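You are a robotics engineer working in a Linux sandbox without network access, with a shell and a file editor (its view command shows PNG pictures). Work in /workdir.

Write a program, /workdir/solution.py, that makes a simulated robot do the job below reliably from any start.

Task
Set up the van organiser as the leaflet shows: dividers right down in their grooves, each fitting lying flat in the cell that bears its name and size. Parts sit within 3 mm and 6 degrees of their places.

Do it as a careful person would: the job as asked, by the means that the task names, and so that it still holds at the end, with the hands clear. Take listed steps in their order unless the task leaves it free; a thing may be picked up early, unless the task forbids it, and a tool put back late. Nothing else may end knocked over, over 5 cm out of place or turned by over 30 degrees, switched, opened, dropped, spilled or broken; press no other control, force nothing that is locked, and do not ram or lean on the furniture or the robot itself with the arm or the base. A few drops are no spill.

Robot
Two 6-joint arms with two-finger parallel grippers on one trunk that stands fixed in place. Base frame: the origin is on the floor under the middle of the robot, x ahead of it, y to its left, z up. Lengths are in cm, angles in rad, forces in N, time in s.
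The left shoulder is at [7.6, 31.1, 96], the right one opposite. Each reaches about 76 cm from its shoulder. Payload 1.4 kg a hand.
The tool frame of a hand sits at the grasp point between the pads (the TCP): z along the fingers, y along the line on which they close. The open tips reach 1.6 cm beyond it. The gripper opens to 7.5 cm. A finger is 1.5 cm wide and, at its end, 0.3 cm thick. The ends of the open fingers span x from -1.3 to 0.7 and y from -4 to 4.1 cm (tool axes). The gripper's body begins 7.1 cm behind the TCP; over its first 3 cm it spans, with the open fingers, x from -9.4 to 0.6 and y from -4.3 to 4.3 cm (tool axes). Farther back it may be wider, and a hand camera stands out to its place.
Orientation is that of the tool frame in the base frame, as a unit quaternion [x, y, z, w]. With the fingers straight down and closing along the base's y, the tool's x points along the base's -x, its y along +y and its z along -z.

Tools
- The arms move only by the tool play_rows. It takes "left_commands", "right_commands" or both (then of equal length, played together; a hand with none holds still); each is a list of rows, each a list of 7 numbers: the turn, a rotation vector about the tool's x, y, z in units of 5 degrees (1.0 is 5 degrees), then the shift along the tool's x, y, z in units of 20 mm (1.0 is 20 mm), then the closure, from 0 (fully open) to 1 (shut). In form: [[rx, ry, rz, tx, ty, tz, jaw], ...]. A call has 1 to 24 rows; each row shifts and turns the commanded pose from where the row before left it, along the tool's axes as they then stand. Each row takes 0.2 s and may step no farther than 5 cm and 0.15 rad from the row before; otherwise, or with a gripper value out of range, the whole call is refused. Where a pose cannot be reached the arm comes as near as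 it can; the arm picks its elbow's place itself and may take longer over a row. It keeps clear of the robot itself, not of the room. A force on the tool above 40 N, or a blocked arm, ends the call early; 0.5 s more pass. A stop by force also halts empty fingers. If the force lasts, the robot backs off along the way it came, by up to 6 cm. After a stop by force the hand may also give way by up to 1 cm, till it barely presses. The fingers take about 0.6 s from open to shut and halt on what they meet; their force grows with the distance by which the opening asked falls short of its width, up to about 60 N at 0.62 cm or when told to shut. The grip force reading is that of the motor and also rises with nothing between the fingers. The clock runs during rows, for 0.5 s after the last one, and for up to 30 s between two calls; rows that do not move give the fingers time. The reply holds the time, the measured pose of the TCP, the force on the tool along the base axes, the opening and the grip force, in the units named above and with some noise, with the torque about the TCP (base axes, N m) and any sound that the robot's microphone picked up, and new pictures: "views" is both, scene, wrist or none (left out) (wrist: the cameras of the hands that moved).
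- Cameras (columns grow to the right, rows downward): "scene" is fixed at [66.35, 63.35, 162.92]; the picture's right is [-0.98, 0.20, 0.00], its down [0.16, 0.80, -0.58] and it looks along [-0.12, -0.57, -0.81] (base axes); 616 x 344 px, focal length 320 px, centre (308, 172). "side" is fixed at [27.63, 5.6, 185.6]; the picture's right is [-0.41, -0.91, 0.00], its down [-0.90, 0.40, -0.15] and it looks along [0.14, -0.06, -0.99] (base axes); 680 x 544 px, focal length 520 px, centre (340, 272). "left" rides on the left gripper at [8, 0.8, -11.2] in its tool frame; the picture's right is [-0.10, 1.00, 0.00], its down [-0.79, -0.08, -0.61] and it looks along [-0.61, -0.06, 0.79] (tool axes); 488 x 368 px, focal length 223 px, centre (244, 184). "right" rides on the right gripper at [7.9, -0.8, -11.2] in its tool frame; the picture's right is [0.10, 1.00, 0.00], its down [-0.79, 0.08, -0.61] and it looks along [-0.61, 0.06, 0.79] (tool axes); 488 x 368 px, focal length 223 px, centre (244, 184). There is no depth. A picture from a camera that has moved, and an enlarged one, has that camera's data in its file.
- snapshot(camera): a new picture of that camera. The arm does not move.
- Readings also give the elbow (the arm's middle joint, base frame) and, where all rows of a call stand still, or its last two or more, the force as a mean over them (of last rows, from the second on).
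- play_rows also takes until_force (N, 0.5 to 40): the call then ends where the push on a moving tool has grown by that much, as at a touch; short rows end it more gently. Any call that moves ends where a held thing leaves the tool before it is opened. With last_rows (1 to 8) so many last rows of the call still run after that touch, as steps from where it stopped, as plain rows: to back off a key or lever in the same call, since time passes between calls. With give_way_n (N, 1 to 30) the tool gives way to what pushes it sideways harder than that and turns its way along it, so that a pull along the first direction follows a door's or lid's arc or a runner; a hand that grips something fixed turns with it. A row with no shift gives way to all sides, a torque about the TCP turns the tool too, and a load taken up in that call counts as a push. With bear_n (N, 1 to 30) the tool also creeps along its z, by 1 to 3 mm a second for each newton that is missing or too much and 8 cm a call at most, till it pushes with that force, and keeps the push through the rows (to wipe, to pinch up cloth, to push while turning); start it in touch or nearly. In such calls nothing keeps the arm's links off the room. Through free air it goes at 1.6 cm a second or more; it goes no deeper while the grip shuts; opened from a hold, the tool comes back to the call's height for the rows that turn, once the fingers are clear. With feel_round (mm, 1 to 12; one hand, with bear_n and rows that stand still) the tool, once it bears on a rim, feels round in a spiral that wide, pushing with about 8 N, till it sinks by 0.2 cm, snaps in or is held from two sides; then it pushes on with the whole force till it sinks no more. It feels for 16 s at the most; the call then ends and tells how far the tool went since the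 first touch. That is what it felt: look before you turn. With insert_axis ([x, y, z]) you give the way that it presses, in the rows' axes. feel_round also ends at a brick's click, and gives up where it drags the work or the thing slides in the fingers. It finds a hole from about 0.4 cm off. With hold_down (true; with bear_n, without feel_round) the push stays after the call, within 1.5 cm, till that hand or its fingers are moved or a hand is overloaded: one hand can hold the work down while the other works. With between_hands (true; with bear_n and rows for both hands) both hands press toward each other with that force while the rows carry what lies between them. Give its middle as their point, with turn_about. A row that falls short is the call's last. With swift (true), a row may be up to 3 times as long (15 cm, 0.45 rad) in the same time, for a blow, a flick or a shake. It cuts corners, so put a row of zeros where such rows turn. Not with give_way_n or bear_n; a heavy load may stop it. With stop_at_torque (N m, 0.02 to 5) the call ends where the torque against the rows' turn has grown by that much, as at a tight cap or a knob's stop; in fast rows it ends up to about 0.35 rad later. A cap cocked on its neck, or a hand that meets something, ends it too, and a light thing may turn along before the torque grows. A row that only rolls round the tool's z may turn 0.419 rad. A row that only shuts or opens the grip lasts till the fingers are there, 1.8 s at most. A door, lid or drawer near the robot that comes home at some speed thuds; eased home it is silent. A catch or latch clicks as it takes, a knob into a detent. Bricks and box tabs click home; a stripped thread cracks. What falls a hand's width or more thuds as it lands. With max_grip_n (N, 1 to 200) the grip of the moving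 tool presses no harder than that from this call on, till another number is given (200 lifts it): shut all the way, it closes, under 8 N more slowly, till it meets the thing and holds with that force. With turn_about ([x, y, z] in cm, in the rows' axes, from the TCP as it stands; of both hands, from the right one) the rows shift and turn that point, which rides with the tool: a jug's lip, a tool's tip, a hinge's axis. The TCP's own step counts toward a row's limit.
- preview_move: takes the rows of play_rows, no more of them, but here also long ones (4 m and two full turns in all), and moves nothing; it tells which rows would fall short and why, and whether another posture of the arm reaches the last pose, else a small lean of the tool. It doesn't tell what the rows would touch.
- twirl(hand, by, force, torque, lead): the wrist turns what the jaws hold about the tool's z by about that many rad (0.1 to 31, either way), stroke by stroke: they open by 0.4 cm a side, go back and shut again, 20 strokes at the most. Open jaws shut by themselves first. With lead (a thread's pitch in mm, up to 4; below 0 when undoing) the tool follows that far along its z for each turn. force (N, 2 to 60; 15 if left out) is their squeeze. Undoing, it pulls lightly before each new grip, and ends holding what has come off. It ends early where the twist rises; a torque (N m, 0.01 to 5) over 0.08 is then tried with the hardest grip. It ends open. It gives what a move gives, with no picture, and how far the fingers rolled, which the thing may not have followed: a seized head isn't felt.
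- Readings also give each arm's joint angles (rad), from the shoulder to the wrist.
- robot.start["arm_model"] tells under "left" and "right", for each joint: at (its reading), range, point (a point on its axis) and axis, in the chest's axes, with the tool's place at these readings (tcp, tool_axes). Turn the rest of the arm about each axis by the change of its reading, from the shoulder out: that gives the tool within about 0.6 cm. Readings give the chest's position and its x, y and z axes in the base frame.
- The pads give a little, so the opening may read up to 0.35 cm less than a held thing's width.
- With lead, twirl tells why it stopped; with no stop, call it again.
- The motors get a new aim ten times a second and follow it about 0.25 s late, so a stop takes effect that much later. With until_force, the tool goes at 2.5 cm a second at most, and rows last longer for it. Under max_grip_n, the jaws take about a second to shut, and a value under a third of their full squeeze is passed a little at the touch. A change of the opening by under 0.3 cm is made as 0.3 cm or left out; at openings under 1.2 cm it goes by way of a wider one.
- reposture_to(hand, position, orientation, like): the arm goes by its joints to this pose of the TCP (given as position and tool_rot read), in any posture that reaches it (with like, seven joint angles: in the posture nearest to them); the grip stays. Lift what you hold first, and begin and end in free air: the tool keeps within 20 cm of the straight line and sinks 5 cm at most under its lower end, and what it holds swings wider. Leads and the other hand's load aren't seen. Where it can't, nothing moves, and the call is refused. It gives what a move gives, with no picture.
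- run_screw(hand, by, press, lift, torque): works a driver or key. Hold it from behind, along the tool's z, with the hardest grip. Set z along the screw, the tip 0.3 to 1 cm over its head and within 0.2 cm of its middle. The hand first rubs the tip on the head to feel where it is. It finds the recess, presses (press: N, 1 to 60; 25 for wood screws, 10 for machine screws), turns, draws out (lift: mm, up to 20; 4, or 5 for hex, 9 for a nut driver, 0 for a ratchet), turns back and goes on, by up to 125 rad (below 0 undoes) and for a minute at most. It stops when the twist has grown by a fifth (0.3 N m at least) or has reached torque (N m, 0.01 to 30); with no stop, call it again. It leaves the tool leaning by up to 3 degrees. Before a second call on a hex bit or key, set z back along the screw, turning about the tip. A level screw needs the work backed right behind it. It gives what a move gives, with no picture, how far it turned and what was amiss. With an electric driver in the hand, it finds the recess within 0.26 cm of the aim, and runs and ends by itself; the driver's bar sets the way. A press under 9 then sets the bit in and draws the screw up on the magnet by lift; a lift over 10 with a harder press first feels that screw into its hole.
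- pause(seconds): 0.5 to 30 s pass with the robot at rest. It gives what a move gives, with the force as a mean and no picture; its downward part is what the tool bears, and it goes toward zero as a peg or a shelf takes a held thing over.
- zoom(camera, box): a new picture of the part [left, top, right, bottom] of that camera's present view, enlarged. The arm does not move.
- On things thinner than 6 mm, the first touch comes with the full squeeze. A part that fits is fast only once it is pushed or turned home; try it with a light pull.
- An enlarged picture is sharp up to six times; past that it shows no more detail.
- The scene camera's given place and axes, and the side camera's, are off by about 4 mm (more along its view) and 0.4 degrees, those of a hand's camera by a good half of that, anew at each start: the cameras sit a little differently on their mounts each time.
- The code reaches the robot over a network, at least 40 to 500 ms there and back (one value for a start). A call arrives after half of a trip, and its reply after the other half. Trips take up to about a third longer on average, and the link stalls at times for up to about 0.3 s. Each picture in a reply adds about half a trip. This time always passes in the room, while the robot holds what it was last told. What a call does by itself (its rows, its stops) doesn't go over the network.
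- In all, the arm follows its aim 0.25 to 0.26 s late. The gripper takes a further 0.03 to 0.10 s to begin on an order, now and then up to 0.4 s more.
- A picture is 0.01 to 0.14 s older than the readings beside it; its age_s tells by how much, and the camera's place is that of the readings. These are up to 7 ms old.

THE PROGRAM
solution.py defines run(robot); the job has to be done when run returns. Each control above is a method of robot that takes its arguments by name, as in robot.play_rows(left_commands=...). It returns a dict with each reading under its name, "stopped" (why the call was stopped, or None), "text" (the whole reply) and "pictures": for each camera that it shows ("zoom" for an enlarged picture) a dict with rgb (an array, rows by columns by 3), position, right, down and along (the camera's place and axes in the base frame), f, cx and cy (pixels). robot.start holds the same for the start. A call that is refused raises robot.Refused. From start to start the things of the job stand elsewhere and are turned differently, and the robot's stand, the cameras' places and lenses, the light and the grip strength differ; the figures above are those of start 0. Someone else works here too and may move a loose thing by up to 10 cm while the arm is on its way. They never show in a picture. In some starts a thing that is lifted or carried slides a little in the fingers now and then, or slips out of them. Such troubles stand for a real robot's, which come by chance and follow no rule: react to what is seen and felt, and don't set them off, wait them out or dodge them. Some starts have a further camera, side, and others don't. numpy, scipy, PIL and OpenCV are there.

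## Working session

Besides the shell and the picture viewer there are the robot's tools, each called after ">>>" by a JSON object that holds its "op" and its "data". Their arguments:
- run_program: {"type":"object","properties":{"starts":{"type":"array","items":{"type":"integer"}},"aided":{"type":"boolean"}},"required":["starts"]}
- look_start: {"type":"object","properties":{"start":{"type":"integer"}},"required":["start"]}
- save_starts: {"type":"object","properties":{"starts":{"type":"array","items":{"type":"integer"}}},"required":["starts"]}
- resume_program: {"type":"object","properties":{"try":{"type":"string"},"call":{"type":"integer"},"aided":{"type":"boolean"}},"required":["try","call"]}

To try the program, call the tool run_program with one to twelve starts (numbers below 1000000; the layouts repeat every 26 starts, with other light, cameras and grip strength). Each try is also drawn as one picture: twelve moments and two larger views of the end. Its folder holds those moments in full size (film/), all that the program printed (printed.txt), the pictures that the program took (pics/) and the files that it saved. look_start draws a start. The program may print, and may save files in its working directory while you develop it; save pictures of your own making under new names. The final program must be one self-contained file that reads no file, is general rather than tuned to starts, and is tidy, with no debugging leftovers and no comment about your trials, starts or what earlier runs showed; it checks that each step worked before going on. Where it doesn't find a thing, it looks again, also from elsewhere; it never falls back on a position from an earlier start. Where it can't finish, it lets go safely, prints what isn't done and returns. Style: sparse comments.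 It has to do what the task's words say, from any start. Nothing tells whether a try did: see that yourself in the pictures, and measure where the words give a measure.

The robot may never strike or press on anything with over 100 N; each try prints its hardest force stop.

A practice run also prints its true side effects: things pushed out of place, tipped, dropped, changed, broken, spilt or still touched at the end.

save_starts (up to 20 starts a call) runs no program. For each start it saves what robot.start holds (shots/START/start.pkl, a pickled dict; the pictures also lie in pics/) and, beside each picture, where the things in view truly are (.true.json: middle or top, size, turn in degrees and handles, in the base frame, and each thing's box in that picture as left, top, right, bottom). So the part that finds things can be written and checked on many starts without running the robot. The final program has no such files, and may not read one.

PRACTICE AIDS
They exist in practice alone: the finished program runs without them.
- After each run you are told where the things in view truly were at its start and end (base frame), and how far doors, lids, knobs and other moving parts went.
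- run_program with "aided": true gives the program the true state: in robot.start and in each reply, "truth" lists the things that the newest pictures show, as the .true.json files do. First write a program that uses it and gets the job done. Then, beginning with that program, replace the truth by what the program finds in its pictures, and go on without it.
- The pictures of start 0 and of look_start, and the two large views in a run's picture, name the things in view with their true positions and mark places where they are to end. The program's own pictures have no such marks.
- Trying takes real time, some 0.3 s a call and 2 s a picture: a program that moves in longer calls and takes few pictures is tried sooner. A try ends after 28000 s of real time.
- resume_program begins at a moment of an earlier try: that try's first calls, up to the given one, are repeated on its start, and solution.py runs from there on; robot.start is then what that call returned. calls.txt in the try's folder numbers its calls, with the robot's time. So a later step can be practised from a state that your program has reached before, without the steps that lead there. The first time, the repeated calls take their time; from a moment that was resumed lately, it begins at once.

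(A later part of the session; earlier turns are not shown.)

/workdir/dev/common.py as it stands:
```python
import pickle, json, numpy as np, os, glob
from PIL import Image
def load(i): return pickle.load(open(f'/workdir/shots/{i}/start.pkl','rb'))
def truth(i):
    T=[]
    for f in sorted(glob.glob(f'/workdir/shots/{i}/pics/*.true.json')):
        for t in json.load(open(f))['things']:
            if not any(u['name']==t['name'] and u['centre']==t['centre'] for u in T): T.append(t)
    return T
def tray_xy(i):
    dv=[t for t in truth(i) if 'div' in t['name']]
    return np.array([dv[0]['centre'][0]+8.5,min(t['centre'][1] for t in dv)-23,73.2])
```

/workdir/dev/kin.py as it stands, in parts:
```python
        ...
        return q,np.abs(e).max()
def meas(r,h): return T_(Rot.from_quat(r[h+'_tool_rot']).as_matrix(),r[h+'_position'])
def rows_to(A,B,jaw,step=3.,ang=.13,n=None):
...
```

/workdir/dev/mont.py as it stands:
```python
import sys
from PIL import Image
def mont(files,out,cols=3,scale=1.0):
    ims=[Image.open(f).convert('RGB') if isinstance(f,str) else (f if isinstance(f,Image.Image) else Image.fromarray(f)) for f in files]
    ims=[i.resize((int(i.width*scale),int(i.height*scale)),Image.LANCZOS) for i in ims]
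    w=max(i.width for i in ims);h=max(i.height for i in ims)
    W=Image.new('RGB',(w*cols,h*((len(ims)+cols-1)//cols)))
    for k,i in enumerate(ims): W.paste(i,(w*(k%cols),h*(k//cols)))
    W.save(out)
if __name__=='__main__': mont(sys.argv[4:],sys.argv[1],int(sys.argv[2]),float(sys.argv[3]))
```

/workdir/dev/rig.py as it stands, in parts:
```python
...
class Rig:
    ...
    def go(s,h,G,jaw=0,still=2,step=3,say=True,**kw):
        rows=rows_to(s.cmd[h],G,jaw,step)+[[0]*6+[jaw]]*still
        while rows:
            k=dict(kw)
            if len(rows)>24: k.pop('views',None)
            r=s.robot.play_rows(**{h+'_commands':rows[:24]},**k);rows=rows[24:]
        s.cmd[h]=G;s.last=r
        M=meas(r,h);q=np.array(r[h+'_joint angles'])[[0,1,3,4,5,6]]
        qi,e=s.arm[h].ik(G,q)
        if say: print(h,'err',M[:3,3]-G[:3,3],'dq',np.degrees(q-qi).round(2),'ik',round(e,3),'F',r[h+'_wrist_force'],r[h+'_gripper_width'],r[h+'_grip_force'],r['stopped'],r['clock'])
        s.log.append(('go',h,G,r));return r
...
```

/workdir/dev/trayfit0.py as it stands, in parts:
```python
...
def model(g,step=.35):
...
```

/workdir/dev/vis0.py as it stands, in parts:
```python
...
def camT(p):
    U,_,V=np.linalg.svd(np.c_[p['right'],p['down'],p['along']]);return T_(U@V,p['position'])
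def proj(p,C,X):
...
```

View /workdir/start0/pics/000_scene.png

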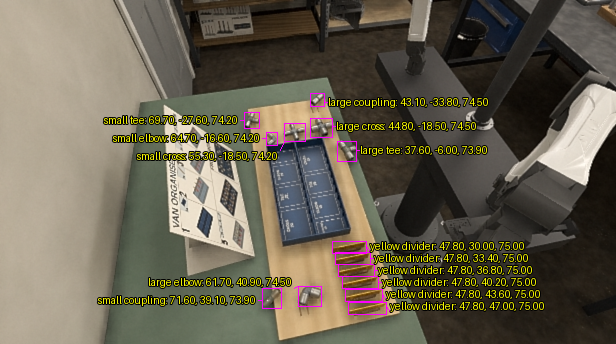

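View /workdir/start0/pics/000_side.png

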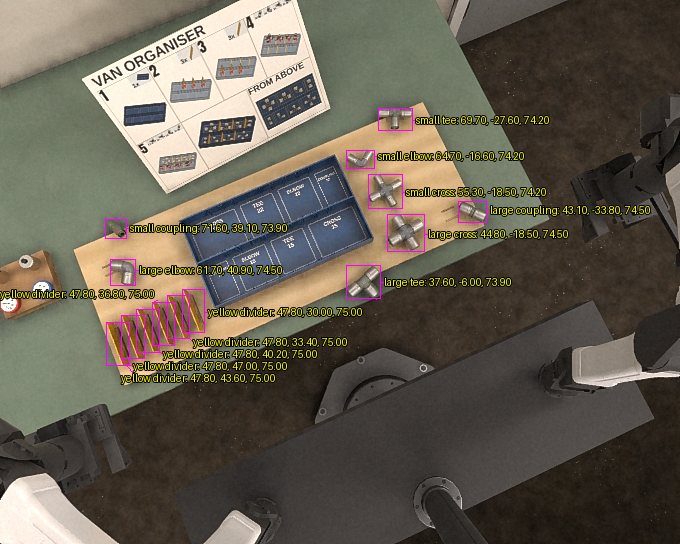

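```bash
cd /workdir; ls runs/005_start0 runs/004_start0 runs/003_start0 runs/006_start0 runs/007_start0 runs/005_start0/pics | head -150; cat shots/0/pics/000_side.true.json | head -80; cat runs/007_start0/out.txt | tail -20
```

```text
runs/003_start0:
calls.txt
div.png
film
film.png
fit.png
leaf.png
leafA.png
leafB.png
leafC.png
leafD.png
leafE.png
pics
printed.txt
solution.py
tray.png
trayA.png
trayB.png

runs/004_start0:
calls.txt
film
film.png
g0.png
g1.png
g2.png
g3.png
g4.png
gg0.png
gg1.png
gg2.png
gg3.png
gg4.png
log.pkl
pics
printed.txt
s0.png
s1.png
s2.png
s3.png
s4.png
solution.py
z1.png
z2.png

runs/005_start0:
calls.txt
film
film.png
large_coupling.png
large_cross.png
large_elbow.png
large_tee.png
log.pkl
pics
printed.txt
sall.png
small_coupling.png
small_cross.png
small_elbow.png
small_tee.png
solution.py
t0.png
t1.png
t2.png
t3.png
tall.png
w0.png
w1.png
w2.png
w3.png
w4.png
w5.png
w6.png
w7.png
w8.png
w9.png

runs/005_start0/pics:
000_left.json
000_left.png
000_right.json
000_right.png
000_scene.json
000_scene.png
000_side.json
000_side.png
001_zoom.json
001_zoom.png
002_zoom.json
002_zoom.png
003_zoom.json
003_zoom.png
004_zoom.json
004_zoom.png
005_zoom.json
005_zoom.png
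006_zoom.json
006_zoom.png
007_zoom.json
007_zoom.png
008_zoom.json
008_zoom.png
009_zoom.json
009_zoom.png
010_zoom.json
010_zoom.png
011_zoom.json
011_zoom.png
012_zoom.json
012_zoom.png
013_zoom.json
013_zoom.png
015_zoom.json
015_zoom.png
016_left.json
016_left.png
017_left.json
017_left.png
019_zoom.json
019_zoom.png
020_zoom.json
020_zoom.png
021_zoom.json
021_zoom.png
022_left.json
022_left.png
023_zoom.json
023_zoom.png
024_zoom.json
024_zoom.png
027_left.json
027_left.png
028_zoom.json
028_zoom.png
029_left.json
029_left.png
031_zoom.json
031_zoom.png
033_right.json
033_right.png
035_zoom.json
035_zoom.png
036_right.json
036_right.png
037_zoom.json
037_zoom.png
038_right.json
038_right.png
040_zoom.json
{"time_s": 0.0, "things": [{"name": "large cross", "centre": [44.8, -18.5, 74.5], "size": [8.2, 8.2, 2.6], "yaw": -83.0, "tilt": 0, "foot_top_z": [73.2, 75.8], "box": [387, 214, 424, 251]}, {"name": "yellow divider", "centre": [47.8, 47.0, 75.0], "size": [0.2, 9.7, 3.6], "yaw": -90.0, "tilt": 0, "foot_top_z": [73.2, 76.8], "box": [106, 322, 129, 365]}, {"name": "large tee", "centre": [37.6, -6.0, 73.9], "size": [7.8, 5.2, 2.6], "yaw": 107.0, "tilt": 18, "foot_top_z": [71.5, 76.4], "box": [346, 265, 380, 298]}, {"name": "yellow divider", "centre": [47.8, 43.6, 75.0], "size": [0.2, 9.7, 3.6], "yaw": -90.0, "tilt": 0, "foot_top_z": [73.2, 76.8], "box": [121, 315, 144, 358]}, {"name": "large elbow", "centre": [61.7, 40.9, 74.5], "size": [5.1, 5.1, 2.6], "yaw": 61.0, "tilt": 2, "foot_top_z": [73.2, 75.9], "box": [110, 259, 135, 285]}, {"name": "yellow divider", "centre": [47.8, 40.2, 75.0], "size": [0.2, 9.7, 3.6], "yaw": -90.0, "tilt": 0, "foot_top_z": [73.2, 76.8], "box": [136, 309, 159, 352]}, {"name": "large coupling", "centre": [43.1, -33.8, 74.5], "size": [5.9,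 2.6, 2.6], "yaw": 42.0, "tilt": 0, "foot_top_z": [73.2, 75.8], "box": [458, 201, 486, 222]}, {"name": "small coupling", "centre": [71.6, 39.1, 73.9], "size": [5.6, 1.9, 1.9], "yaw": 28.0, "tilt": 24, "foot_top_z": [71.9, 76.0], "box": [105, 219, 126, 238]}, {"name": "yellow divider", "centre": [47.8, 36.8, 75.0], "size": [0.2, 9.7, 3.6], "yaw": -90.0, "tilt": 0, "foot_top_z": [73.2, 76.8], "box": [152, 302, 174, 345]}, {"name": "small elbow", "centre": [64.7, -16.6, 74.2], "size": [4.7, 4.7, 1.9], "yaw": -55.0, "tilt": 0, "foot_top_z": [73.2, 75.1], "box": [346, 150, 374, 168]}, {"name": "yellow divider", "centre": [47.8, 33.4, 75.0], "size": [0.2, 9.7, 3.6], "yaw": -90.0, "tilt": 0, "foot_top_z": [73.2, 76.8], "box": [167, 295, 189, 338]}, {"name": "small tee", "centre": [69.7, -27.6, 74.2], "size": [7.5, 4.7, 1.9], "yaw": 65.0, "tilt": 1, "foot_top_z": [73.1, 75.2], "box": [378, 108, 412, 130]}, {"name": "yellow divider", "centre": [47.8, 30.0, 75.0], "size": [0.2, 9.7, 3.6], "yaw": -90.0, "tilt": 0, "foot_top_z": [73.2, 76.8], "box": [182, 289, 204, 332]}, {"name": "small cross", "centre": [55.3, -18.5, 74.2], "size": [7.9, 7.9, 1.9], "yaw": -85.0, "tilt": 0, "foot_top_z": [73.2, 75.1], "box": [368, 174, 402, 208]}]}0.1 q [3.81 2.95 3.93 3.72 3.14 3.21] lag [0.49 1.35 0.37 0.58 1.16 1.09] 14.1
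0.1 q [3.81 2.95 3.93 3.72 3.14 3.21] lag [0.59 1.45 0.47 0.68 1.26 1.19] 15.0
0 q [3.93 2.95 3.93 3.72 3.14 3.21] lag [0.47 1.45 0.47 0.68 1.26 1.19] 15.8
0 q [3.93 2.95 3.93 3.72 3.25 3.21] lag [0.47 1.45 0.47 0.68 1.15 1.19] 16.6
-0.5 q [3.81 2.95 3.93 3.72 3.14 3.21] lag [ 0.09  0.95 -0.03  0.18  0.76  0.69] 17.5
-0.5 q [3.53 2.95 3.93 3.67 3.14 3.21] lag [-0.13  0.45 -0.53 -0.27  0.26  0.19] 18.3
-0.5 q [3.41 2.95 3.36 3.67 3.14 3.21] lag [-0.51 -0.05 -0.46 -0.77 -0.24 -0.31] 19.2
-0.5 q [2.84 2.84 2.96 3.55 3.02 3.1 ] lag [-0.44 -0.44 -0.56 -1.15 -0.62 -0.7 ] 20.0
-0.5 q [2.33 2.84 2.62 3.04 2.91 2.81] lag [-0.43 -0.94 -0.72 -1.14 -1.01 -0.91] 20.9
-0.5 q [1.92 2.84 2.21 2.52 2.62 2.52] lag [-0.52 -1.44 -0.81 -1.12 -1.22 -1.12] 21.7
-0.5 q [1.52 2.84 1.24 2.35 2.22 2.01] lag [-0.62 -1.94 -0.34 -1.45 -1.32 -1.11] 22.6
-0.5 q [1.01 2.73 1.13 1.43 1.82 1.38] lag [-0.61 -2.33 -0.73 -1.03 -1.42 -0.98] 23.4
-0.5 q [0.32 2.27 0.72 1.03 1.13 0.69] lag [-0.42 -2.37 -0.82 -1.13 -1.23 -0.79] 24.3
-0.5 q [ 0.03  1.87 -0.13  0.86  0.62  0.63] lag [-0.63 -2.47 -0.47 -1.46 -1.22 -1.23] 25.1
-0.1 q [-0.2   1.35 -0.13  0.57  0.45  0.29] lag [-0.5  -2.05 -0.57 -1.27 -1.15 -0.99] 26.0
-0.1 q [-0.2   1.35 -0.54  0.23  0.45  0.12] lag [-0.6  -2.15 -0.26 -1.03 -1.25 -0.92] 26.9
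-0.1 q [-0.2   1.35 -0.54  0.17  0.33 -0.11] lag [-0.7  -2.25 -0.36 -1.07 -1.23 -0.79] 27.7
-0.1 q [-0.37  1.35 -0.54  0.17  0.33 -0.11] lag [-0.63 -2.35 -0.46 -1.17 -1.33 -0.89] 28.5
0 q [-0.37  1.35 -0.65  0.17  0.33 -0.11] lag [-0.63 -2.35 -0.35 -1.17 -1.33 -0.89] 29.4
0 q [-0.37  1.35 -0.65  0.17  0.33 -0.11] lag [-0.63 -2.35 -0.35 -1.17 -1.33 -0.89] 30.2
```

```bash
cd /workdir; python3 dev/mont.py view/a.png 4 0.7 runs/005_start0/{large_coupling,large_cross,large_elbow,large_tee,small_coupling,small_cross,small_elbow,small_tee}.png runs/005_start0/w{0,1,2,3}.png; python3 dev/mont.py view/b.png 2 1.0 runs/003_start0/leaf{,A,B,C,D,E}.png
```

```text
(no output)
```

View /workdir/view/a.png

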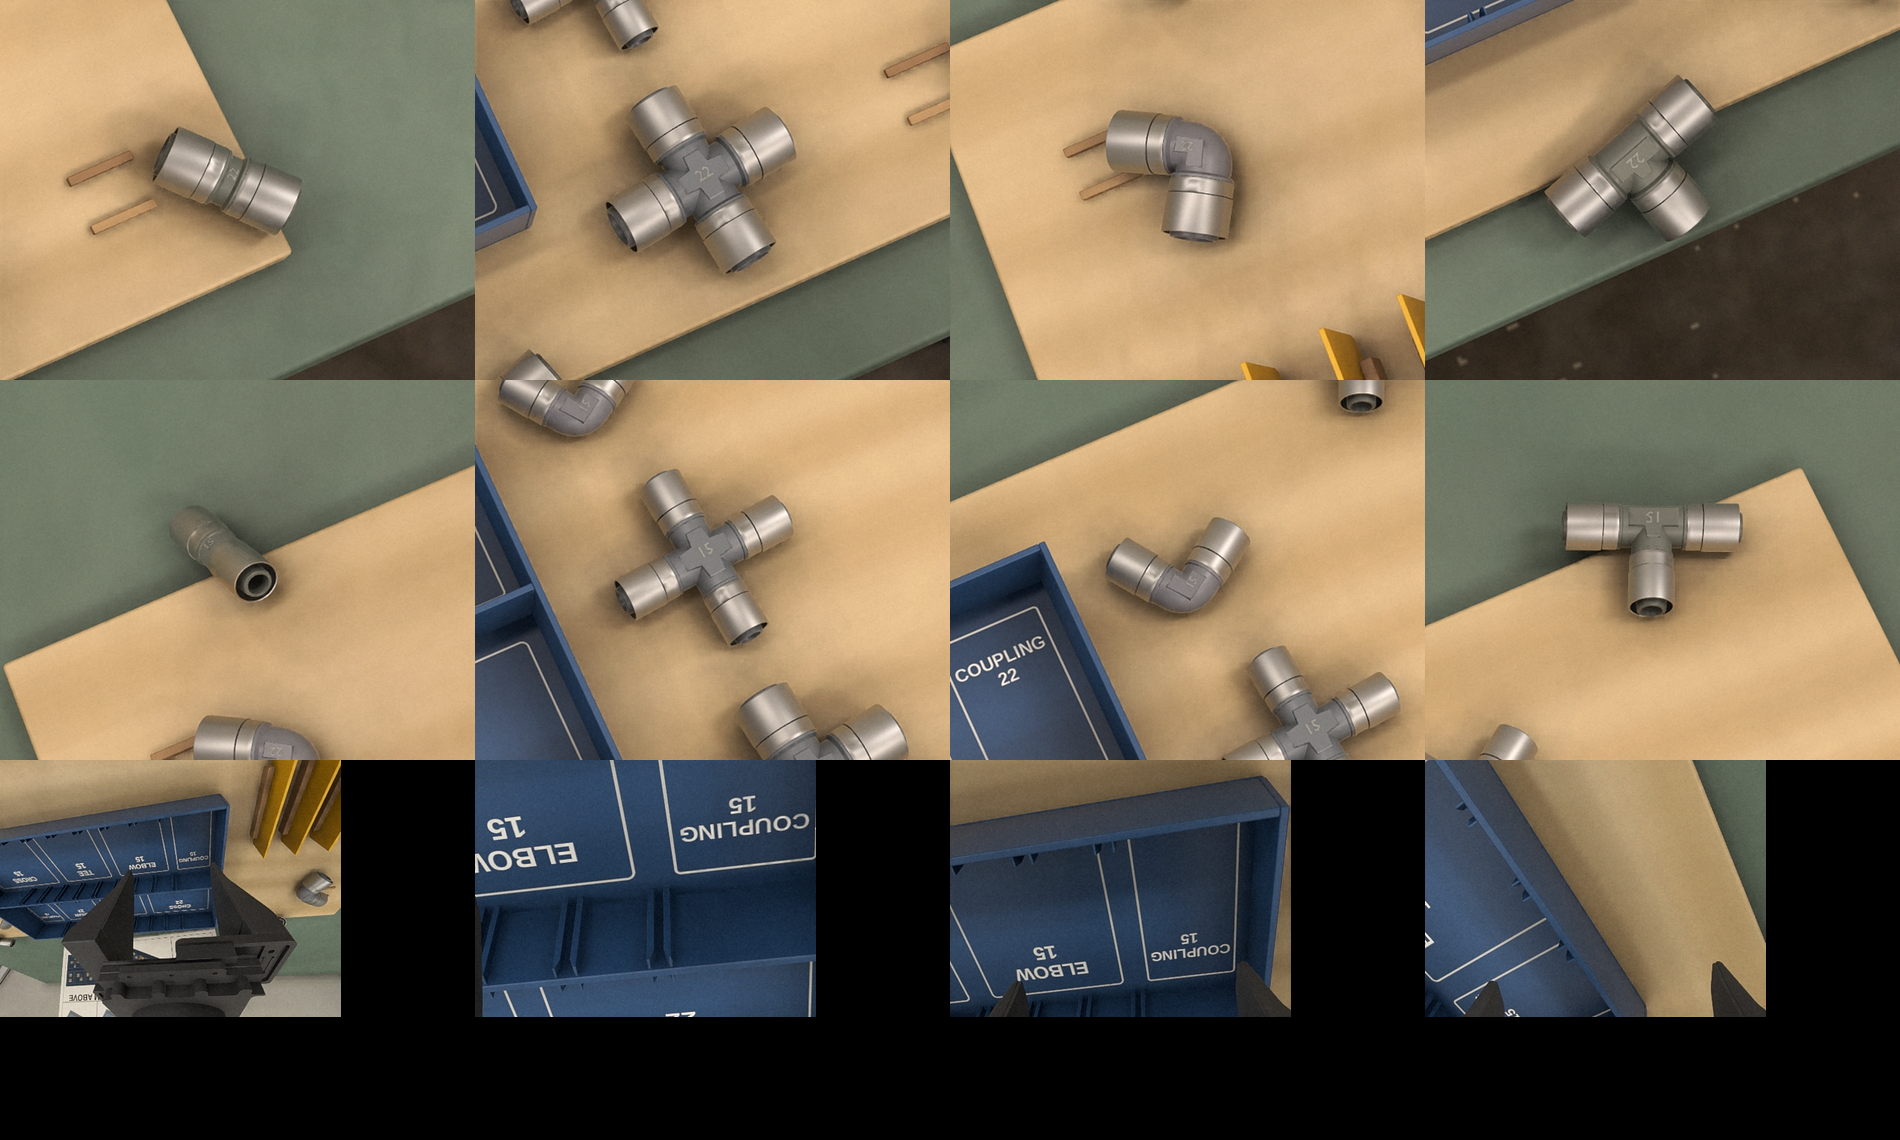

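View /workdir/view/b.png

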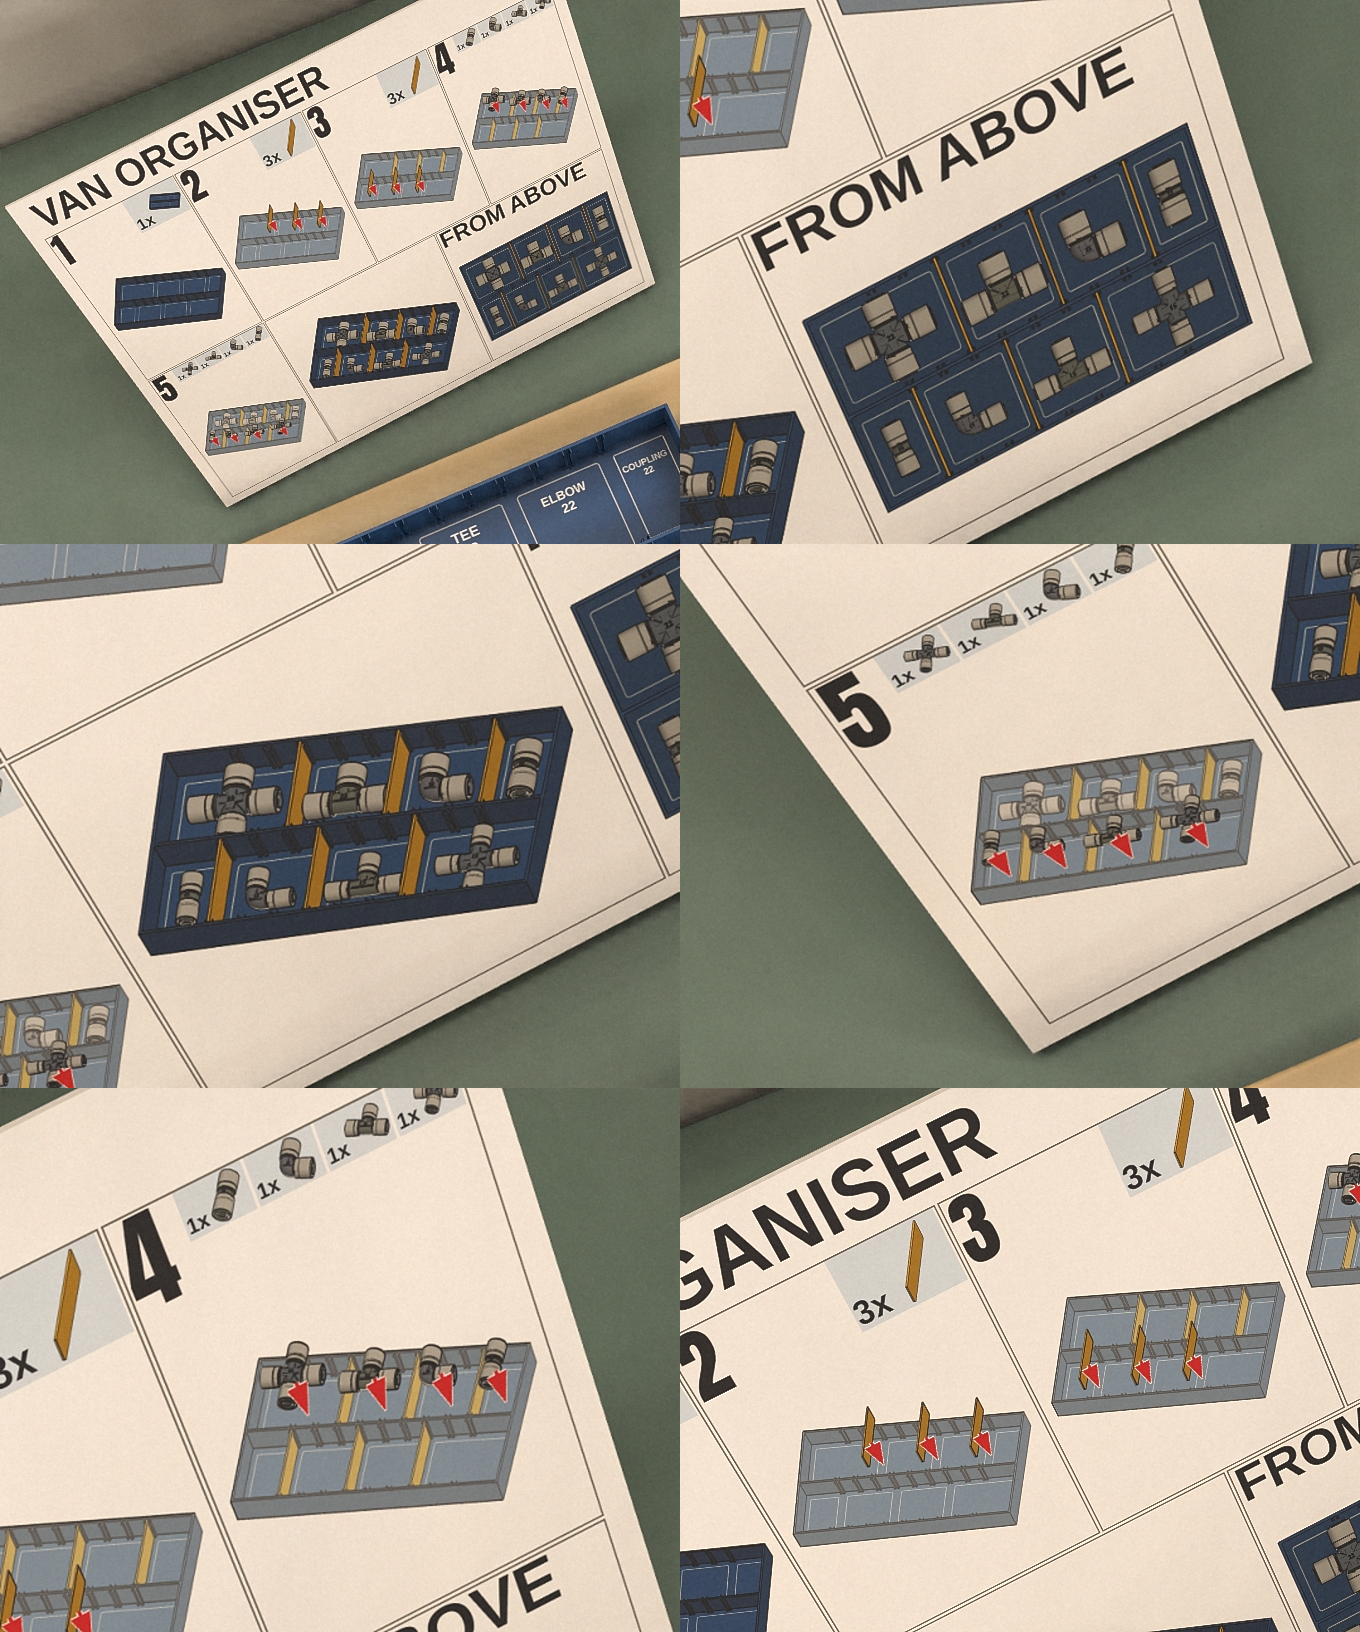

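```bash
mkdir -p /workdir/src; cd /workdir/src
cat > a_base.py <<'EOF'
"""Sets up the van organiser: six dividers, then the large and the small fittings.

All places are in the tray's frame: origin under its middle, x to the far row, y to the left, cm.
"""
import itertools

import cv2
import numpy as np
from scipy.ndimage import gaussian_filter1d
from scipy.spatial.transform import Rotation

rad = np.radians
norm = np.linalg.norm
EX, EY, EZ = np.eye(3)
DOWN = np.diag([-1.0, 1.0, -1.0])


class Trouble(Exception):
    """A step did not work."""


# ---------------------------------------------------------------- geometry

def rot(v):
    v = np.array(v, float)
    return Rotation.from_rotvec(v.reshape(-1, 3)).as_matrix().reshape(v.shape[:-1] + (3, 3))


def rotvec(R):
    return Rotation.from_matrix(np.array(R).reshape(-1, 3, 3)).as_rotvec().reshape(R.shape[:-2] + (3,))


def frame(R=np.eye(3), p=(0, 0, 0)):
    R, p = np.asarray(R, float), np.asarray(p, float)
    T = np.zeros(np.broadcast_shapes(R.shape[:-2], p.shape[:-1]) + (4, 4))
    T[..., :3, :3], T[..., :3, 3], T[..., 3, 3] = R, p, 1
    return T


def flat(x, y, z, yaw=0.0):
    return frame(rot(EZ * yaw), (x, y, z))


def inv(T):
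    R = np.swapaxes(T[..., :3, :3], -1, -2)
    return frame(R, -(R @ T[..., :3, 3:])[..., 0])


def twist(v):
    return frame(rot(v[..., 3:]), v[..., :3])


def untwist(T):
    return np.concatenate([T[..., :3, 3], rotvec(T[..., :3, :3])], -1)


def moved(T, shift):
    return frame(T[..., :3, :3], T[..., :3, 3] + shift)


def apply(T, points):
    return points @ np.swapaxes(T[..., :3, :3], -1, -2) + T[..., None, :3, 3]


def unit(v):
    return v / np.maximum(norm(v, axis=-1, keepdims=True), 1e-9)


def dot(a, b):
    return (a * b).sum(-1)


def between(A, B, t):
    """Poses on the straight way from A to B."""
    t = np.asarray(t, float)[..., None]
    turn = rotvec(A[:3, :3].T @ B[:3, :3])
    return frame(A[:3, :3] @ rot(t * turn), A[:3, 3] + t * (B[:3, 3] - A[:3, 3]))


def gap(A, B):
    """Distance and angle between poses."""
    d = untwist(inv(A) @ B)
    return norm(d[..., :3], axis=-1), norm(d[..., 3:], axis=-1)


def box_distance(points, box):
    d = np.maximum(box[0] - points, points - box[1])
    return norm(np.maximum(d, 0), axis=-1) + np.minimum(d.max(-1), 0)


# ---------------------------------------------------------------- the arm's links

UPPER, FORE, BEND, WRIST = 26.4, np.hypot(6, 24.5), np.arctan2(6, 24.5), 7.4
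LIMITS = np.array([[-2.58, 3.01], [-1.53, 2.05], [0.42, 3.05], [-1.535, 1.535], [0.04, 3.1], [-2.059, 2.059]])


def radial(angle):
    c, s = np.cos(angle), np.sin(angle)
    return np.stack([c, s, 0 * c], -1), np.stack([-s, c, 0 * c], -1)


def forward(q, side):
    """Tool pose in the base frame; side is 1 for the left arm and -1 for the right."""
    out, across = radial(-side * q[..., 0])
    _, q2, q3, q4, q5, q6 = np.moveaxis(q, -1, 0)[..., None]

    def link(angle):
        return out * np.sin(angle) + EZ * np.cos(angle)

    pitch = q2 + q3 + q4
    wrist = [6, 30 * side, 96] + 2 * out + UPPER * link(q2) + FORE * link(q2 + q3 - BEND) + WRIST * link(pitch)
    z = link(pitch) * np.sin(q5) - side * np.cos(q5) * across
    x = link(pitch + np.pi / 2)
    x = x * np.cos(q6) - side * np.cross(z, x) * np.sin(q6)
    return frame(np.stack([x, np.cross(z, x), z], -1), wrist + 16.63 * z + 4.4 * x)


def inverse(T, side):
    x, z = T[..., :3, 0], T[..., :3, 2]
    wrist = T[..., :3, 3] - 16.63 * z - 4.4 * x - [6, 30 * side, 96]
    yaw = np.arctan2(wrist[..., 1], wrist[..., 0])
    out, across = radial(yaw)
    pitch = np.arctan2(dot(z, out), z[..., 2]) % (2 * np.pi)
    r = dot(wrist, out) - 2 - WRIST * np.sin(pitch)
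    h = wrist[..., 2] - WRIST * np.cos(pitch)
    elbow = np.arccos(np.clip((r * r + h * h - UPPER ** 2 - FORE ** 2) / (2 * UPPER * FORE), -1, 1))
    q2 = np.arctan2(r, h) - np.arctan2(FORE * np.sin(elbow), UPPER + FORE * np.cos(elbow))
    x0 = out * np.cos(pitch)[..., None] - EZ * np.sin(pitch)[..., None]
    q5 = np.arccos(np.clip(-side * dot(z, across), -1, 1))
    q6 = -side * np.arctan2(dot(np.cross(x0, x), z), dot(x0, x))
    return np.stack([-side * yaw, q2, elbow + BEND, pitch - q2 - elbow - BEND, q5, q6], -1)


def joint_room(q):
    return np.minimum(q - LIMITS[:, 0], LIMITS[:, 1] - q).min(-1)

EOF
cat > c_arm.py <<'EOF'
from a_base import *  #DEV

# ---------------------------------------------------------------- one arm

class Calibration:
    """Where the tool truly is for given joint readings, learnt from pictures of the tray."""

    # Base in the tray's frame, camera mount, joint zeros, backlash, sag.
    SPREAD = np.r_[[1.0] * 3, [rad(0.6)] * 3, [0.25] * 3, [rad(0.25)] * 3,
                   [rad(2.5)] * 6, [rad(0.2)] * 6, [rad(0.5)] * 3]

    def __init__(self, side, base, mount):
        self.side, self.base0, self.mount0 = side, base, mount
        self.params = np.zeros(len(self.SPREAD))
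        self.sights = []
        self.local = None

    @property
    def mount(self):
        return self.mount0 @ twist(self.params[6:12])

    @staticmethod
    def offsets(p, q, lean):
        a = np.sin(np.cumsum(q[..., 1:4], -1) - [0, BEND, 0]) * [0.7, 0.6, 0.3]
        load = np.cumsum(a[..., ::-1], -1)[..., ::-1] - [1.0, 0.7, 0.1]
        return p[..., 12:18] + p[..., 18:24] * lean + (p[..., 24:27] * load) @ np.eye(6)[1:4]

    def offset(self, q, lean):
        d = self.offsets(self.params, q, lean)
        if self.local:
            d = d + self.local[1] * np.exp(-dot(q - self.local[0], q - self.local[0]) / 0.2)[..., None]
        return d

    def tool(self, q, lean=0):
        return self.base0 @ twist(self.params[:6]) @ forward(q + self.offset(q, lean), self.side)

    def joints(self, T, lean=0):
        q = inverse(inv(self.base0 @ twist(self.params[:6])) @ T, self.side)
        return q - self.offset(q - self.params[12:18], lean)

    def cameras(self, p, q, lean):
        tool = forward(q + self.offsets(p, q, lean), self.side)
        return self.base0 @ twist(p[..., :6]) @ tool @ self.mount0 @ twist(p[..., 6:12])

    def learn(self, q, lean, camera, covariance):
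        self.sights.append((q, lean, camera, covariance))
        q, lean, camera, covariance = map(np.array, zip(*self.sights))
        steps = np.r_[np.zeros((1, len(self.SPREAD))), np.diag(self.SPREAD) * 1e-3]
        weight = np.ones(len(q))
        for _ in range(3):
            miss = untwist(inv(camera) @ self.cameras((self.params + steps)[:, None], q, lean))
            J = np.moveaxis(miss[1:] - miss[0], 0, -1) * 1e3
            play = J[..., 12:18] / self.SPREAD[12:18] * rad(0.12)
            trust = np.linalg.inv(covariance + play @ np.swapaxes(play, 1, 2))
            W = trust * weight[:, None, None]
            H = np.einsum('nia,nij,njb->ab', J, W, J, optimize=True) + np.eye(len(self.SPREAD))
            step = -np.linalg.solve(H, np.einsum('nia,nij,nj->a', J, W, miss[0]) + self.params / self.SPREAD)
            self.params = self.params + step * self.SPREAD
            rest = miss[0] + J @ step
            weight = 1 / (1 + np.einsum('ni,nij,nj->n', rest, trust, rest) / 30)
        self.local = q[-1], -rad(0.12) * play[-1].T @ trust[-1] @ rest[-1]


class Arm:
    """Moves in joint space and leads each joint by as much as its friction holds it back."""

    def __init__(self, robot, name, base):
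        self.robot, self.name = robot, name
        self.side = 1 if name == 'left' else -1
        self.closure = 0.0
        self.lag = rad([[-0.3, -2.1, -0.9, -1.3, -1.1, -0.9], [0.3, 1.4, 0.9, 1.15, 1.1, 0.9]])
        self.lean = np.zeros(6)
        self.q = None
        self.read(robot.start)
        self.home, self.aim = self.q, self.q
        mount = inv(forward(self.q, self.side)) @ camera_pose(robot.start['pictures'][name])
        self.model = Calibration(self.side, base, mount)

    def read(self, reply):
        R = Rotation.from_quat(reply[self.name + '_tool_rot']).as_matrix()
        q = inverse(frame(R, reply[self.name + '_position']), self.side)
        if self.q is not None:
            self.lean = np.clip(self.lean + (q - self.q) / rad(0.25), -1, 1)
        self.q, self.width, self.reply = q, reply[self.name + '_gripper_width'], reply

    @property
    def tool(self):
        return self.model.tool(self.q, self.lean)

    def joints(self, T):
        return self.model.joints(T, self.lean)

    def send(self, aims, rest=1, **options):
        """Plays rows through the given joint aims. Returns False if they were cut short."""
        rows, pose = [], forward(self.aim, self.side)
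        for aim in np.clip(aims, LIMITS[:, 0] + 0.004, LIMITS[:, 1] - 0.004):
            far, turn = gap(pose, forward(aim, self.side))
            count = int(max(far / 4.2, turn / 0.13)) + 1
            for goal in forward(np.linspace(self.aim, aim, count + 1)[1:], self.side):
                d = untwist(inv(pose) @ goal)
                rows.append([*map(float, np.r_[np.degrees(d[3:]) / 5, d[:3] / 2]), self.closure])
                pose = goal
            self.aim = aim
        rows += [[0.0] * 6 + [self.closure]] * rest
        for i in range(0, len(rows), 24):
            reply = self.robot.play_rows(**{self.name + '_commands': rows[i:i + 24]}, **options)
            self.read(reply)
            if reply['stopped'] or any('out of reach' in key for key in reply):
                dbg('STOP', self.name, reply['stopped'], [k for k in reply if 'reach' in k])  #DBG
                self.aim = self.q
                return False
        return True

    def follow(self, path, free=True, **options):
        """Goes through the joint readings in path, one to a row."""
        path = np.vstack([self.q, path])
        middle, half = self.lag.mean(0), (self.lag[1] - self.lag[0]) / 2
        push = np.clip((self.aim - self.q - middle) / half, -1, 1)
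        aims = []
        for a, b in zip(path, path[1:]):
            new = np.clip(push + (b - a) / rad(0.06), -1, 1)
            if not aims and np.abs(new - push).max() > 0.5:
                aims.append(a + middle + half * np.clip(new, np.minimum(push, -0.7), np.maximum(push, 0.7)))
            push = new
            aims.append(b + middle + half * push)
        done = self.send(aims, **options)
        if done and free:
            lag = self.aim - self.q
            for k, sign in enumerate((-1, 1)):
                went = (sign * (self.q - path[0]) > rad(0.4)) & (sign * push > 0.99)
                self.lag[k] += 0.4 * went * np.clip(lag - self.lag[k], -rad(1), rad(1))
        return done

    def line(self, goal, step=1.0, **options):
        start = self.tool
        far, turn = gap(start, goal)
        count = int(max(far, turn * 20) / step) + 1
        return self.follow(self.joints(between(start, goal, np.arange(1, count + 1) / count)), **options)

    def swing(self, q, **options):
        far, turn = gap(forward(self.q, self.side), forward(q, self.side))
        count = int(max(far / 2.6, turn / 0.09, np.abs(q - self.q).max() / 0.1)) + 3
        t = (1 - np.cos(np.pi * np.arange(1, count + 1) / count)) / 2
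        return self.follow(self.q + t[:, None] * (q - self.q), **options)

    def open_to(self, width, rest=2, **options):
        self.closure = float(np.clip(1 - width / 7.5, 0, 1))
        return self.send(np.zeros((0, 6)), rest, **options)

    def nudge(self, goal, point, slack):
        """One small correction of the tool's point towards goal, by as few joints as will do.

        slack is the error that does not matter: along x, y, z and about them. Returns the error that was left.
        """
        poses = self.model.tool(self.q + np.r_[np.zeros((1, 6)), np.eye(6) * 1e-4], self.lean)
        miss = np.c_[apply(goal, point[None]) - apply(poses, point[None])[:, 0],
                     rotvec(goal[:3, :3] @ np.swapaxes(poses[:, :3, :3], 1, 2))] / slack
        if np.abs(miss[0]).max() < 1:
            return True
        J = (miss[0] - miss[1:]).T / 1e-4
        sets = np.array(list(itertools.product((0, 1), repeat=6))[1:])
        A = J * sets[:, None]
        At = np.swapaxes(A, 1, 2)
        dq = np.linalg.solve(At @ A + np.eye(6) * 100, (At @ miss[0])[..., None])[..., 0]
        scatter = ((J * rad(0.17)) ** 2).sum(0)
        cost = ((miss[0] - dq @ J.T) ** 2).sum(1) + sets @ (0.6 * scatter + 0.03)
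        cost += 1e3 * (joint_room(self.q + dq) < 0.005)
        best = cost.argmin()
        dq, used = dq[best], sets[best] > 0
        band = self.lag.mean(0) + np.outer([-0.4, 0.4], self.lag[1] - self.lag[0])
        lag = np.where(used, dq + np.where(dq > 0, self.lag[1], self.lag[0]), np.clip(self.aim - self.q, *band))
        stuck = used & (np.sign(dq) * (self.aim - self.q - lag) > -rad(0.1))
        lag = np.where(stuck, self.aim - self.q + np.sign(dq) * rad(0.12), lag)
        self.send([self.q + lag], 0)
        return False

    def settle(self, goal, point=np.zeros(3), slack=(0.1, 0.1, 0.15, 0.03, 0.03, 0.02), tries=10):
        return any(self.nudge(goal, point, np.array(slack)) for _ in range(tries))


def camera_pose(picture):
    U, _, V = np.linalg.svd(np.c_[picture['right'], picture['down'], picture['along']])
    return frame(U @ V, picture['position'])

EOF
cat > dbgtool.py <<'EOF'
import pickle, numpy as np, builtins
from PIL import Image
np.set_printoptions(precision=2,suppress=True,linewidth=200)
_f=None
def dbg(*a):
    global _f
    if _f is None: _f=open('log.txt','a')
    print(*[round(float(x),3) if isinstance(x,(float,np.floating)) else x for x in a],file=_f,flush=True)
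def dump(*a):
    with open('dump.pkl','ab') as f: pickle.dump(a,f)
def loads(run):
    out=[]
    with open(f'/workdir/runs/{run}/dump.pkl','rb') as f:
        while True:
            try: out.append(pickle.load(f))
            except EOFError: return out
builtins.dbg=dbg;builtins.dump=dump
EOF
cd /workdir; python3 - <<'EOF'
import sys; sys.path[:0]=['src','dev']
from a_base import *
from common import *
np.set_printoptions(precision=3,suppress=True,linewidth=200)
for i in range(0,26,3):
    S=load(i)
    for h,s in(('left',1),('right',-1)):
        T=frame(Rotation.from_quat(S[h+'_tool_rot']).as_matrix(),S[h+'_position']);q=inverse(T,s)
        print(i,h,q-np.array(S[h+'_joint angles'])[[0,1,3,4,5,6]],gap(T,forward(q,s)),S['chest position'],S[h+'_tool_rot'],S[h+'_position'])
    print({k:(np.round(p['position']),round(p['f']),p['rgb'].shape) for k,p in S['pictures'].items()})
EOF
```

```text
0 left [-0.001 -0.001  0.002 -0.002  0.     0.   ] (np.float64(1.5888218580782548e-14), np.float64(4.3206386374242537e-16)) [0.01, 0.0, 96.0] [-0.009, 1.0, 0.003, -0.005] [25.49, 46.82, 99.51]
0 right [ 0.001  0.    -0.     0.    -0.001 -0.002] (np.float64(2.2748467065386707e-14), np.float64(6.123893514876662e-16)) [0.01, 0.0, 96.0] [0.007, 1.0, 0.003, -0.004] [26.87, -45.22, 100.21]
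{'scene': (array([ 66.,  63., 163.]), 320, (344, 616, 3)), 'right': (array([ 19., -46., 112.]), 223, (368, 488, 3)), 'left': (array([ 18.,  47., 111.]), 223, (368, 488, 3)), 'side': (array([ 28.,   6., 186.]), 520, (544, 680, 3))}
3 left [ 0.    -0.002  0.001 -0.    -0.001 -0.   ] (np.float64(1.0048591735576161e-14), np.float64(1.8146637308395237e-16)) [0.0, 0.0, 96.01] [-0.009, 1.0, 0.015, 0.009] [33.33, 51.79, 95.23]
3 right [-0.     0.001 -0.002  0.     0.002  0.001] (np.float64(3.552713678800501e-15), np.float64(2.2439937865454327e-16)) [0.0, 0.0, 96.01] [-0.003, 1.0, 0.01, 0.004] [29.93, -15.02, 98.72]
{'scene': (array([ 75.,  65., 161.]), 364, (344, 616, 3)), 'right': (array([ 22., -16., 110.]), 223, (368, 488, 3)), 'left': (array([ 25.,  52., 106.]), 223, (368, 488, 3)), 'side': (array([  5., -35., 214.]), 712, (544, 680, 3))}
6 left [-0.     0.     0.001  0.001  0.001  0.001] (np.float64(1.5888218580782548e-14), np.float64(2.644830439505052e-16)) [-0.0, 0.01, 96.01] [0.005, 1.0, -0.011, 0.005] [34.31, 19.54, 95.19]
6 right [ 0.001 -0.001  0.     0.    -0.    -0.   ] (np.float64(1.9131948672901813e-14), np.float64(8.444621762480727e-16)) [-0.0, 0.01, 96.01] [0.005, 1.0, 0.0, -0.003] [27.07, -45.18, 101.19]
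{'scene': (array([ 71., -71., 145.]), 389, (344, 616, 3)), 'right': (array([ 19., -46., 113.]), 223, (368, 488, 3)), 'left': (array([ 26.,  21., 106.]), 223, (368, 488, 3)), 'side': (array([ 16.,  15., 184.]), 577, (544, 680, 3))}
9 left [-0.    -0.    -0.    -0.001 -0.     0.001] (np.float64(1.4210854715202004e-14), np.float64(3.582287714108171e-16)) [-0.02, 0.01, 96.02] [-0.008, 1.0, 0.001, -0.017] [28.27, 42.42, 99.34]
9 right [ 0.001 -0.001  0.001 -0.     0.001 -0.001] (np.float64(7.105427357601002e-15), np.float64(1.992059032424463e-16)) [-0.02, 0.01, 96.02] [0.006, 1.0, -0.001, -0.007] [23.29, -49.83, 99.0]
{'scene': (array([ -27., -163.,  228.]), 473, (344, 616, 3)), 'right': (array([ 16., -51., 110.]), 223, (368, 488, 3)), 'left': (array([ 21.,  43., 111.]), 223, (368, 488, 3)), 'side': (array([ 24.,   9., 185.]), 442, (544, 680, 3))}
12 left [ 0.001 -0.002  0.003 -0.001  0.001  0.001] (np.float64(1.5888218580782548e-14), np.float64(4.014681386339041e-16)) [0.0, -0.0, 96.01] [-0.007, 1.0, 0.006, -0.016] [30.38, 38.29, 94.84]
12 right [-0.002 -0.002  0.001 -0.001 -0.    -0.001] (np.float64(2.1316282072803006e-14), np.float64(5.365695770182781e-16)) [0.0, -0.0, 96.01] [-0.005, 1.0, -0.004, 0.006] [28.64, -27.59, 95.01]
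{'scene': (array([ 82., -77., 148.]), 326, (344, 616, 3)), 'right': (array([ 21., -28., 106.]), 223, (368, 488, 3)), 'left': (array([ 23.,  39., 106.]), 223, (368, 488, 3)), 'side': (array([ 20., -38., 182.]), 475, (544, 680, 3))}
15 left [ 0.     0.001 -0.001  0.001 -0.     0.001] (np.float64(2.7114910356960115e-14), np.float64(3.755969020701134e-16)) [0.01, -0.0, 95.99] [0.004, 1.0, 0.003, 0.01] [32.13, 10.51, 97.33]
15 right [-0.    -0.001  0.001  0.    -0.001  0.001] (np.float64(1.6280579355608324e-14), np.float64(1.2497428325288802e-16)) [0.01, -0.0, 95.99] [-0.004, 1.0, 0.003, 0.005] [33.22, -21.58, 97.97]
{'scene': (array([ 11.,  98., 168.]), 473, (344, 616, 3)), 'right': (array([ 25., -22., 109.]), 223, (368, 488, 3)), 'left': (array([ 24.,  11., 108.]), 223, (368, 488, 3)), 'side': (array([ 14.,  26., 178.]), 460, (544, 680, 3))}
18 left [-0.    -0.002  0.002 -0.001  0.001 -0.   ] (np.float64(7.944109290391274e-15), np.float64(4.690783309328103e-16)) [0.01, 0.02, 96.0] [-0.007, 1.0, 0.007, -0.017] [30.05, 39.09, 94.76]
18 right [ 0.001  0.001 -0.001  0.     0.001  0.   ] (np.float64(1.464821375527116e-14), np.float64(1.6361608395476497e-16)) [0.01, 0.02, 96.0] [-0.003, 1.0, 0.007, 0.007] [28.92, -27.02, 94.96]
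{'scene': (array([-10., -44., 169.]), 352, (344, 616, 3)), 'right': (array([ 21., -28., 106.]), 223, (368, 488, 3)), 'left': (array([ 23.,  40., 106.]), 223, (368, 488, 3)), 'side': (array([ 31., -22., 223.]), 665, (544, 680, 3))}
21 left [-0.001  0.     0.001  0.     0.    -0.001] (np.float64(1.2809491335957507e-14), np.float64(9.306527196946887e-16)) [0.01, -0.01, 96.0] [-0.005, 1.0, -0.003, -0.01] [26.26, 45.98, 97.76]
21 right [-0.     0.     0.001 -0.001  0.    -0.   ] (np.float64(1.0048591735576161e-14), np.float64(2.365106352976861e-16)) [0.01, -0.01, 96.0] [0.007, 1.0, -0.009, 0.008] [32.5, -52.5, 95.41]
{'scene': (array([ 56., -78., 154.]), 358, (344, 616, 3)), 'right': (array([ 24., -53., 107.]), 223, (368, 488, 3)), 'left': (array([ 18.,  47., 109.]), 223, (368, 488, 3)), 'side': (array([ 26.,  -0., 188.]), 504, (544, 680, 3))}
24 left [-0.001 -0.001  0.     0.    -0.    -0.001] (np.float64(1.7404671430534633e-14), np.float64(1.4861516370300134e-16)) [-0.0, 0.01, 96.0] [-0.006, 1.0, 0.012, 0.007] [36.29, 46.72, 95.3]
24 right [-0.     0.002 -0.001  0.002 -0.001  0.001] (np.float64(1.464821375527116e-14), np.float64(3.331055189258098e-16)) [-0.0, 0.01, 96.0] [0.008, 1.0, 0.001, -0.003] [22.82, -49.77, 98.87]
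{'scene': (array([ 13., -88., 192.]), 473, (344, 616, 3)), 'right': (array([ 15., -50., 110.]), 223, (368, 488, 3)), 'left': (array([ 28.,  47., 106.]), 223, (368, 488, 3)), 'side': (array([ 11., -14., 184.]), 544, (544, 680, 3))}
```

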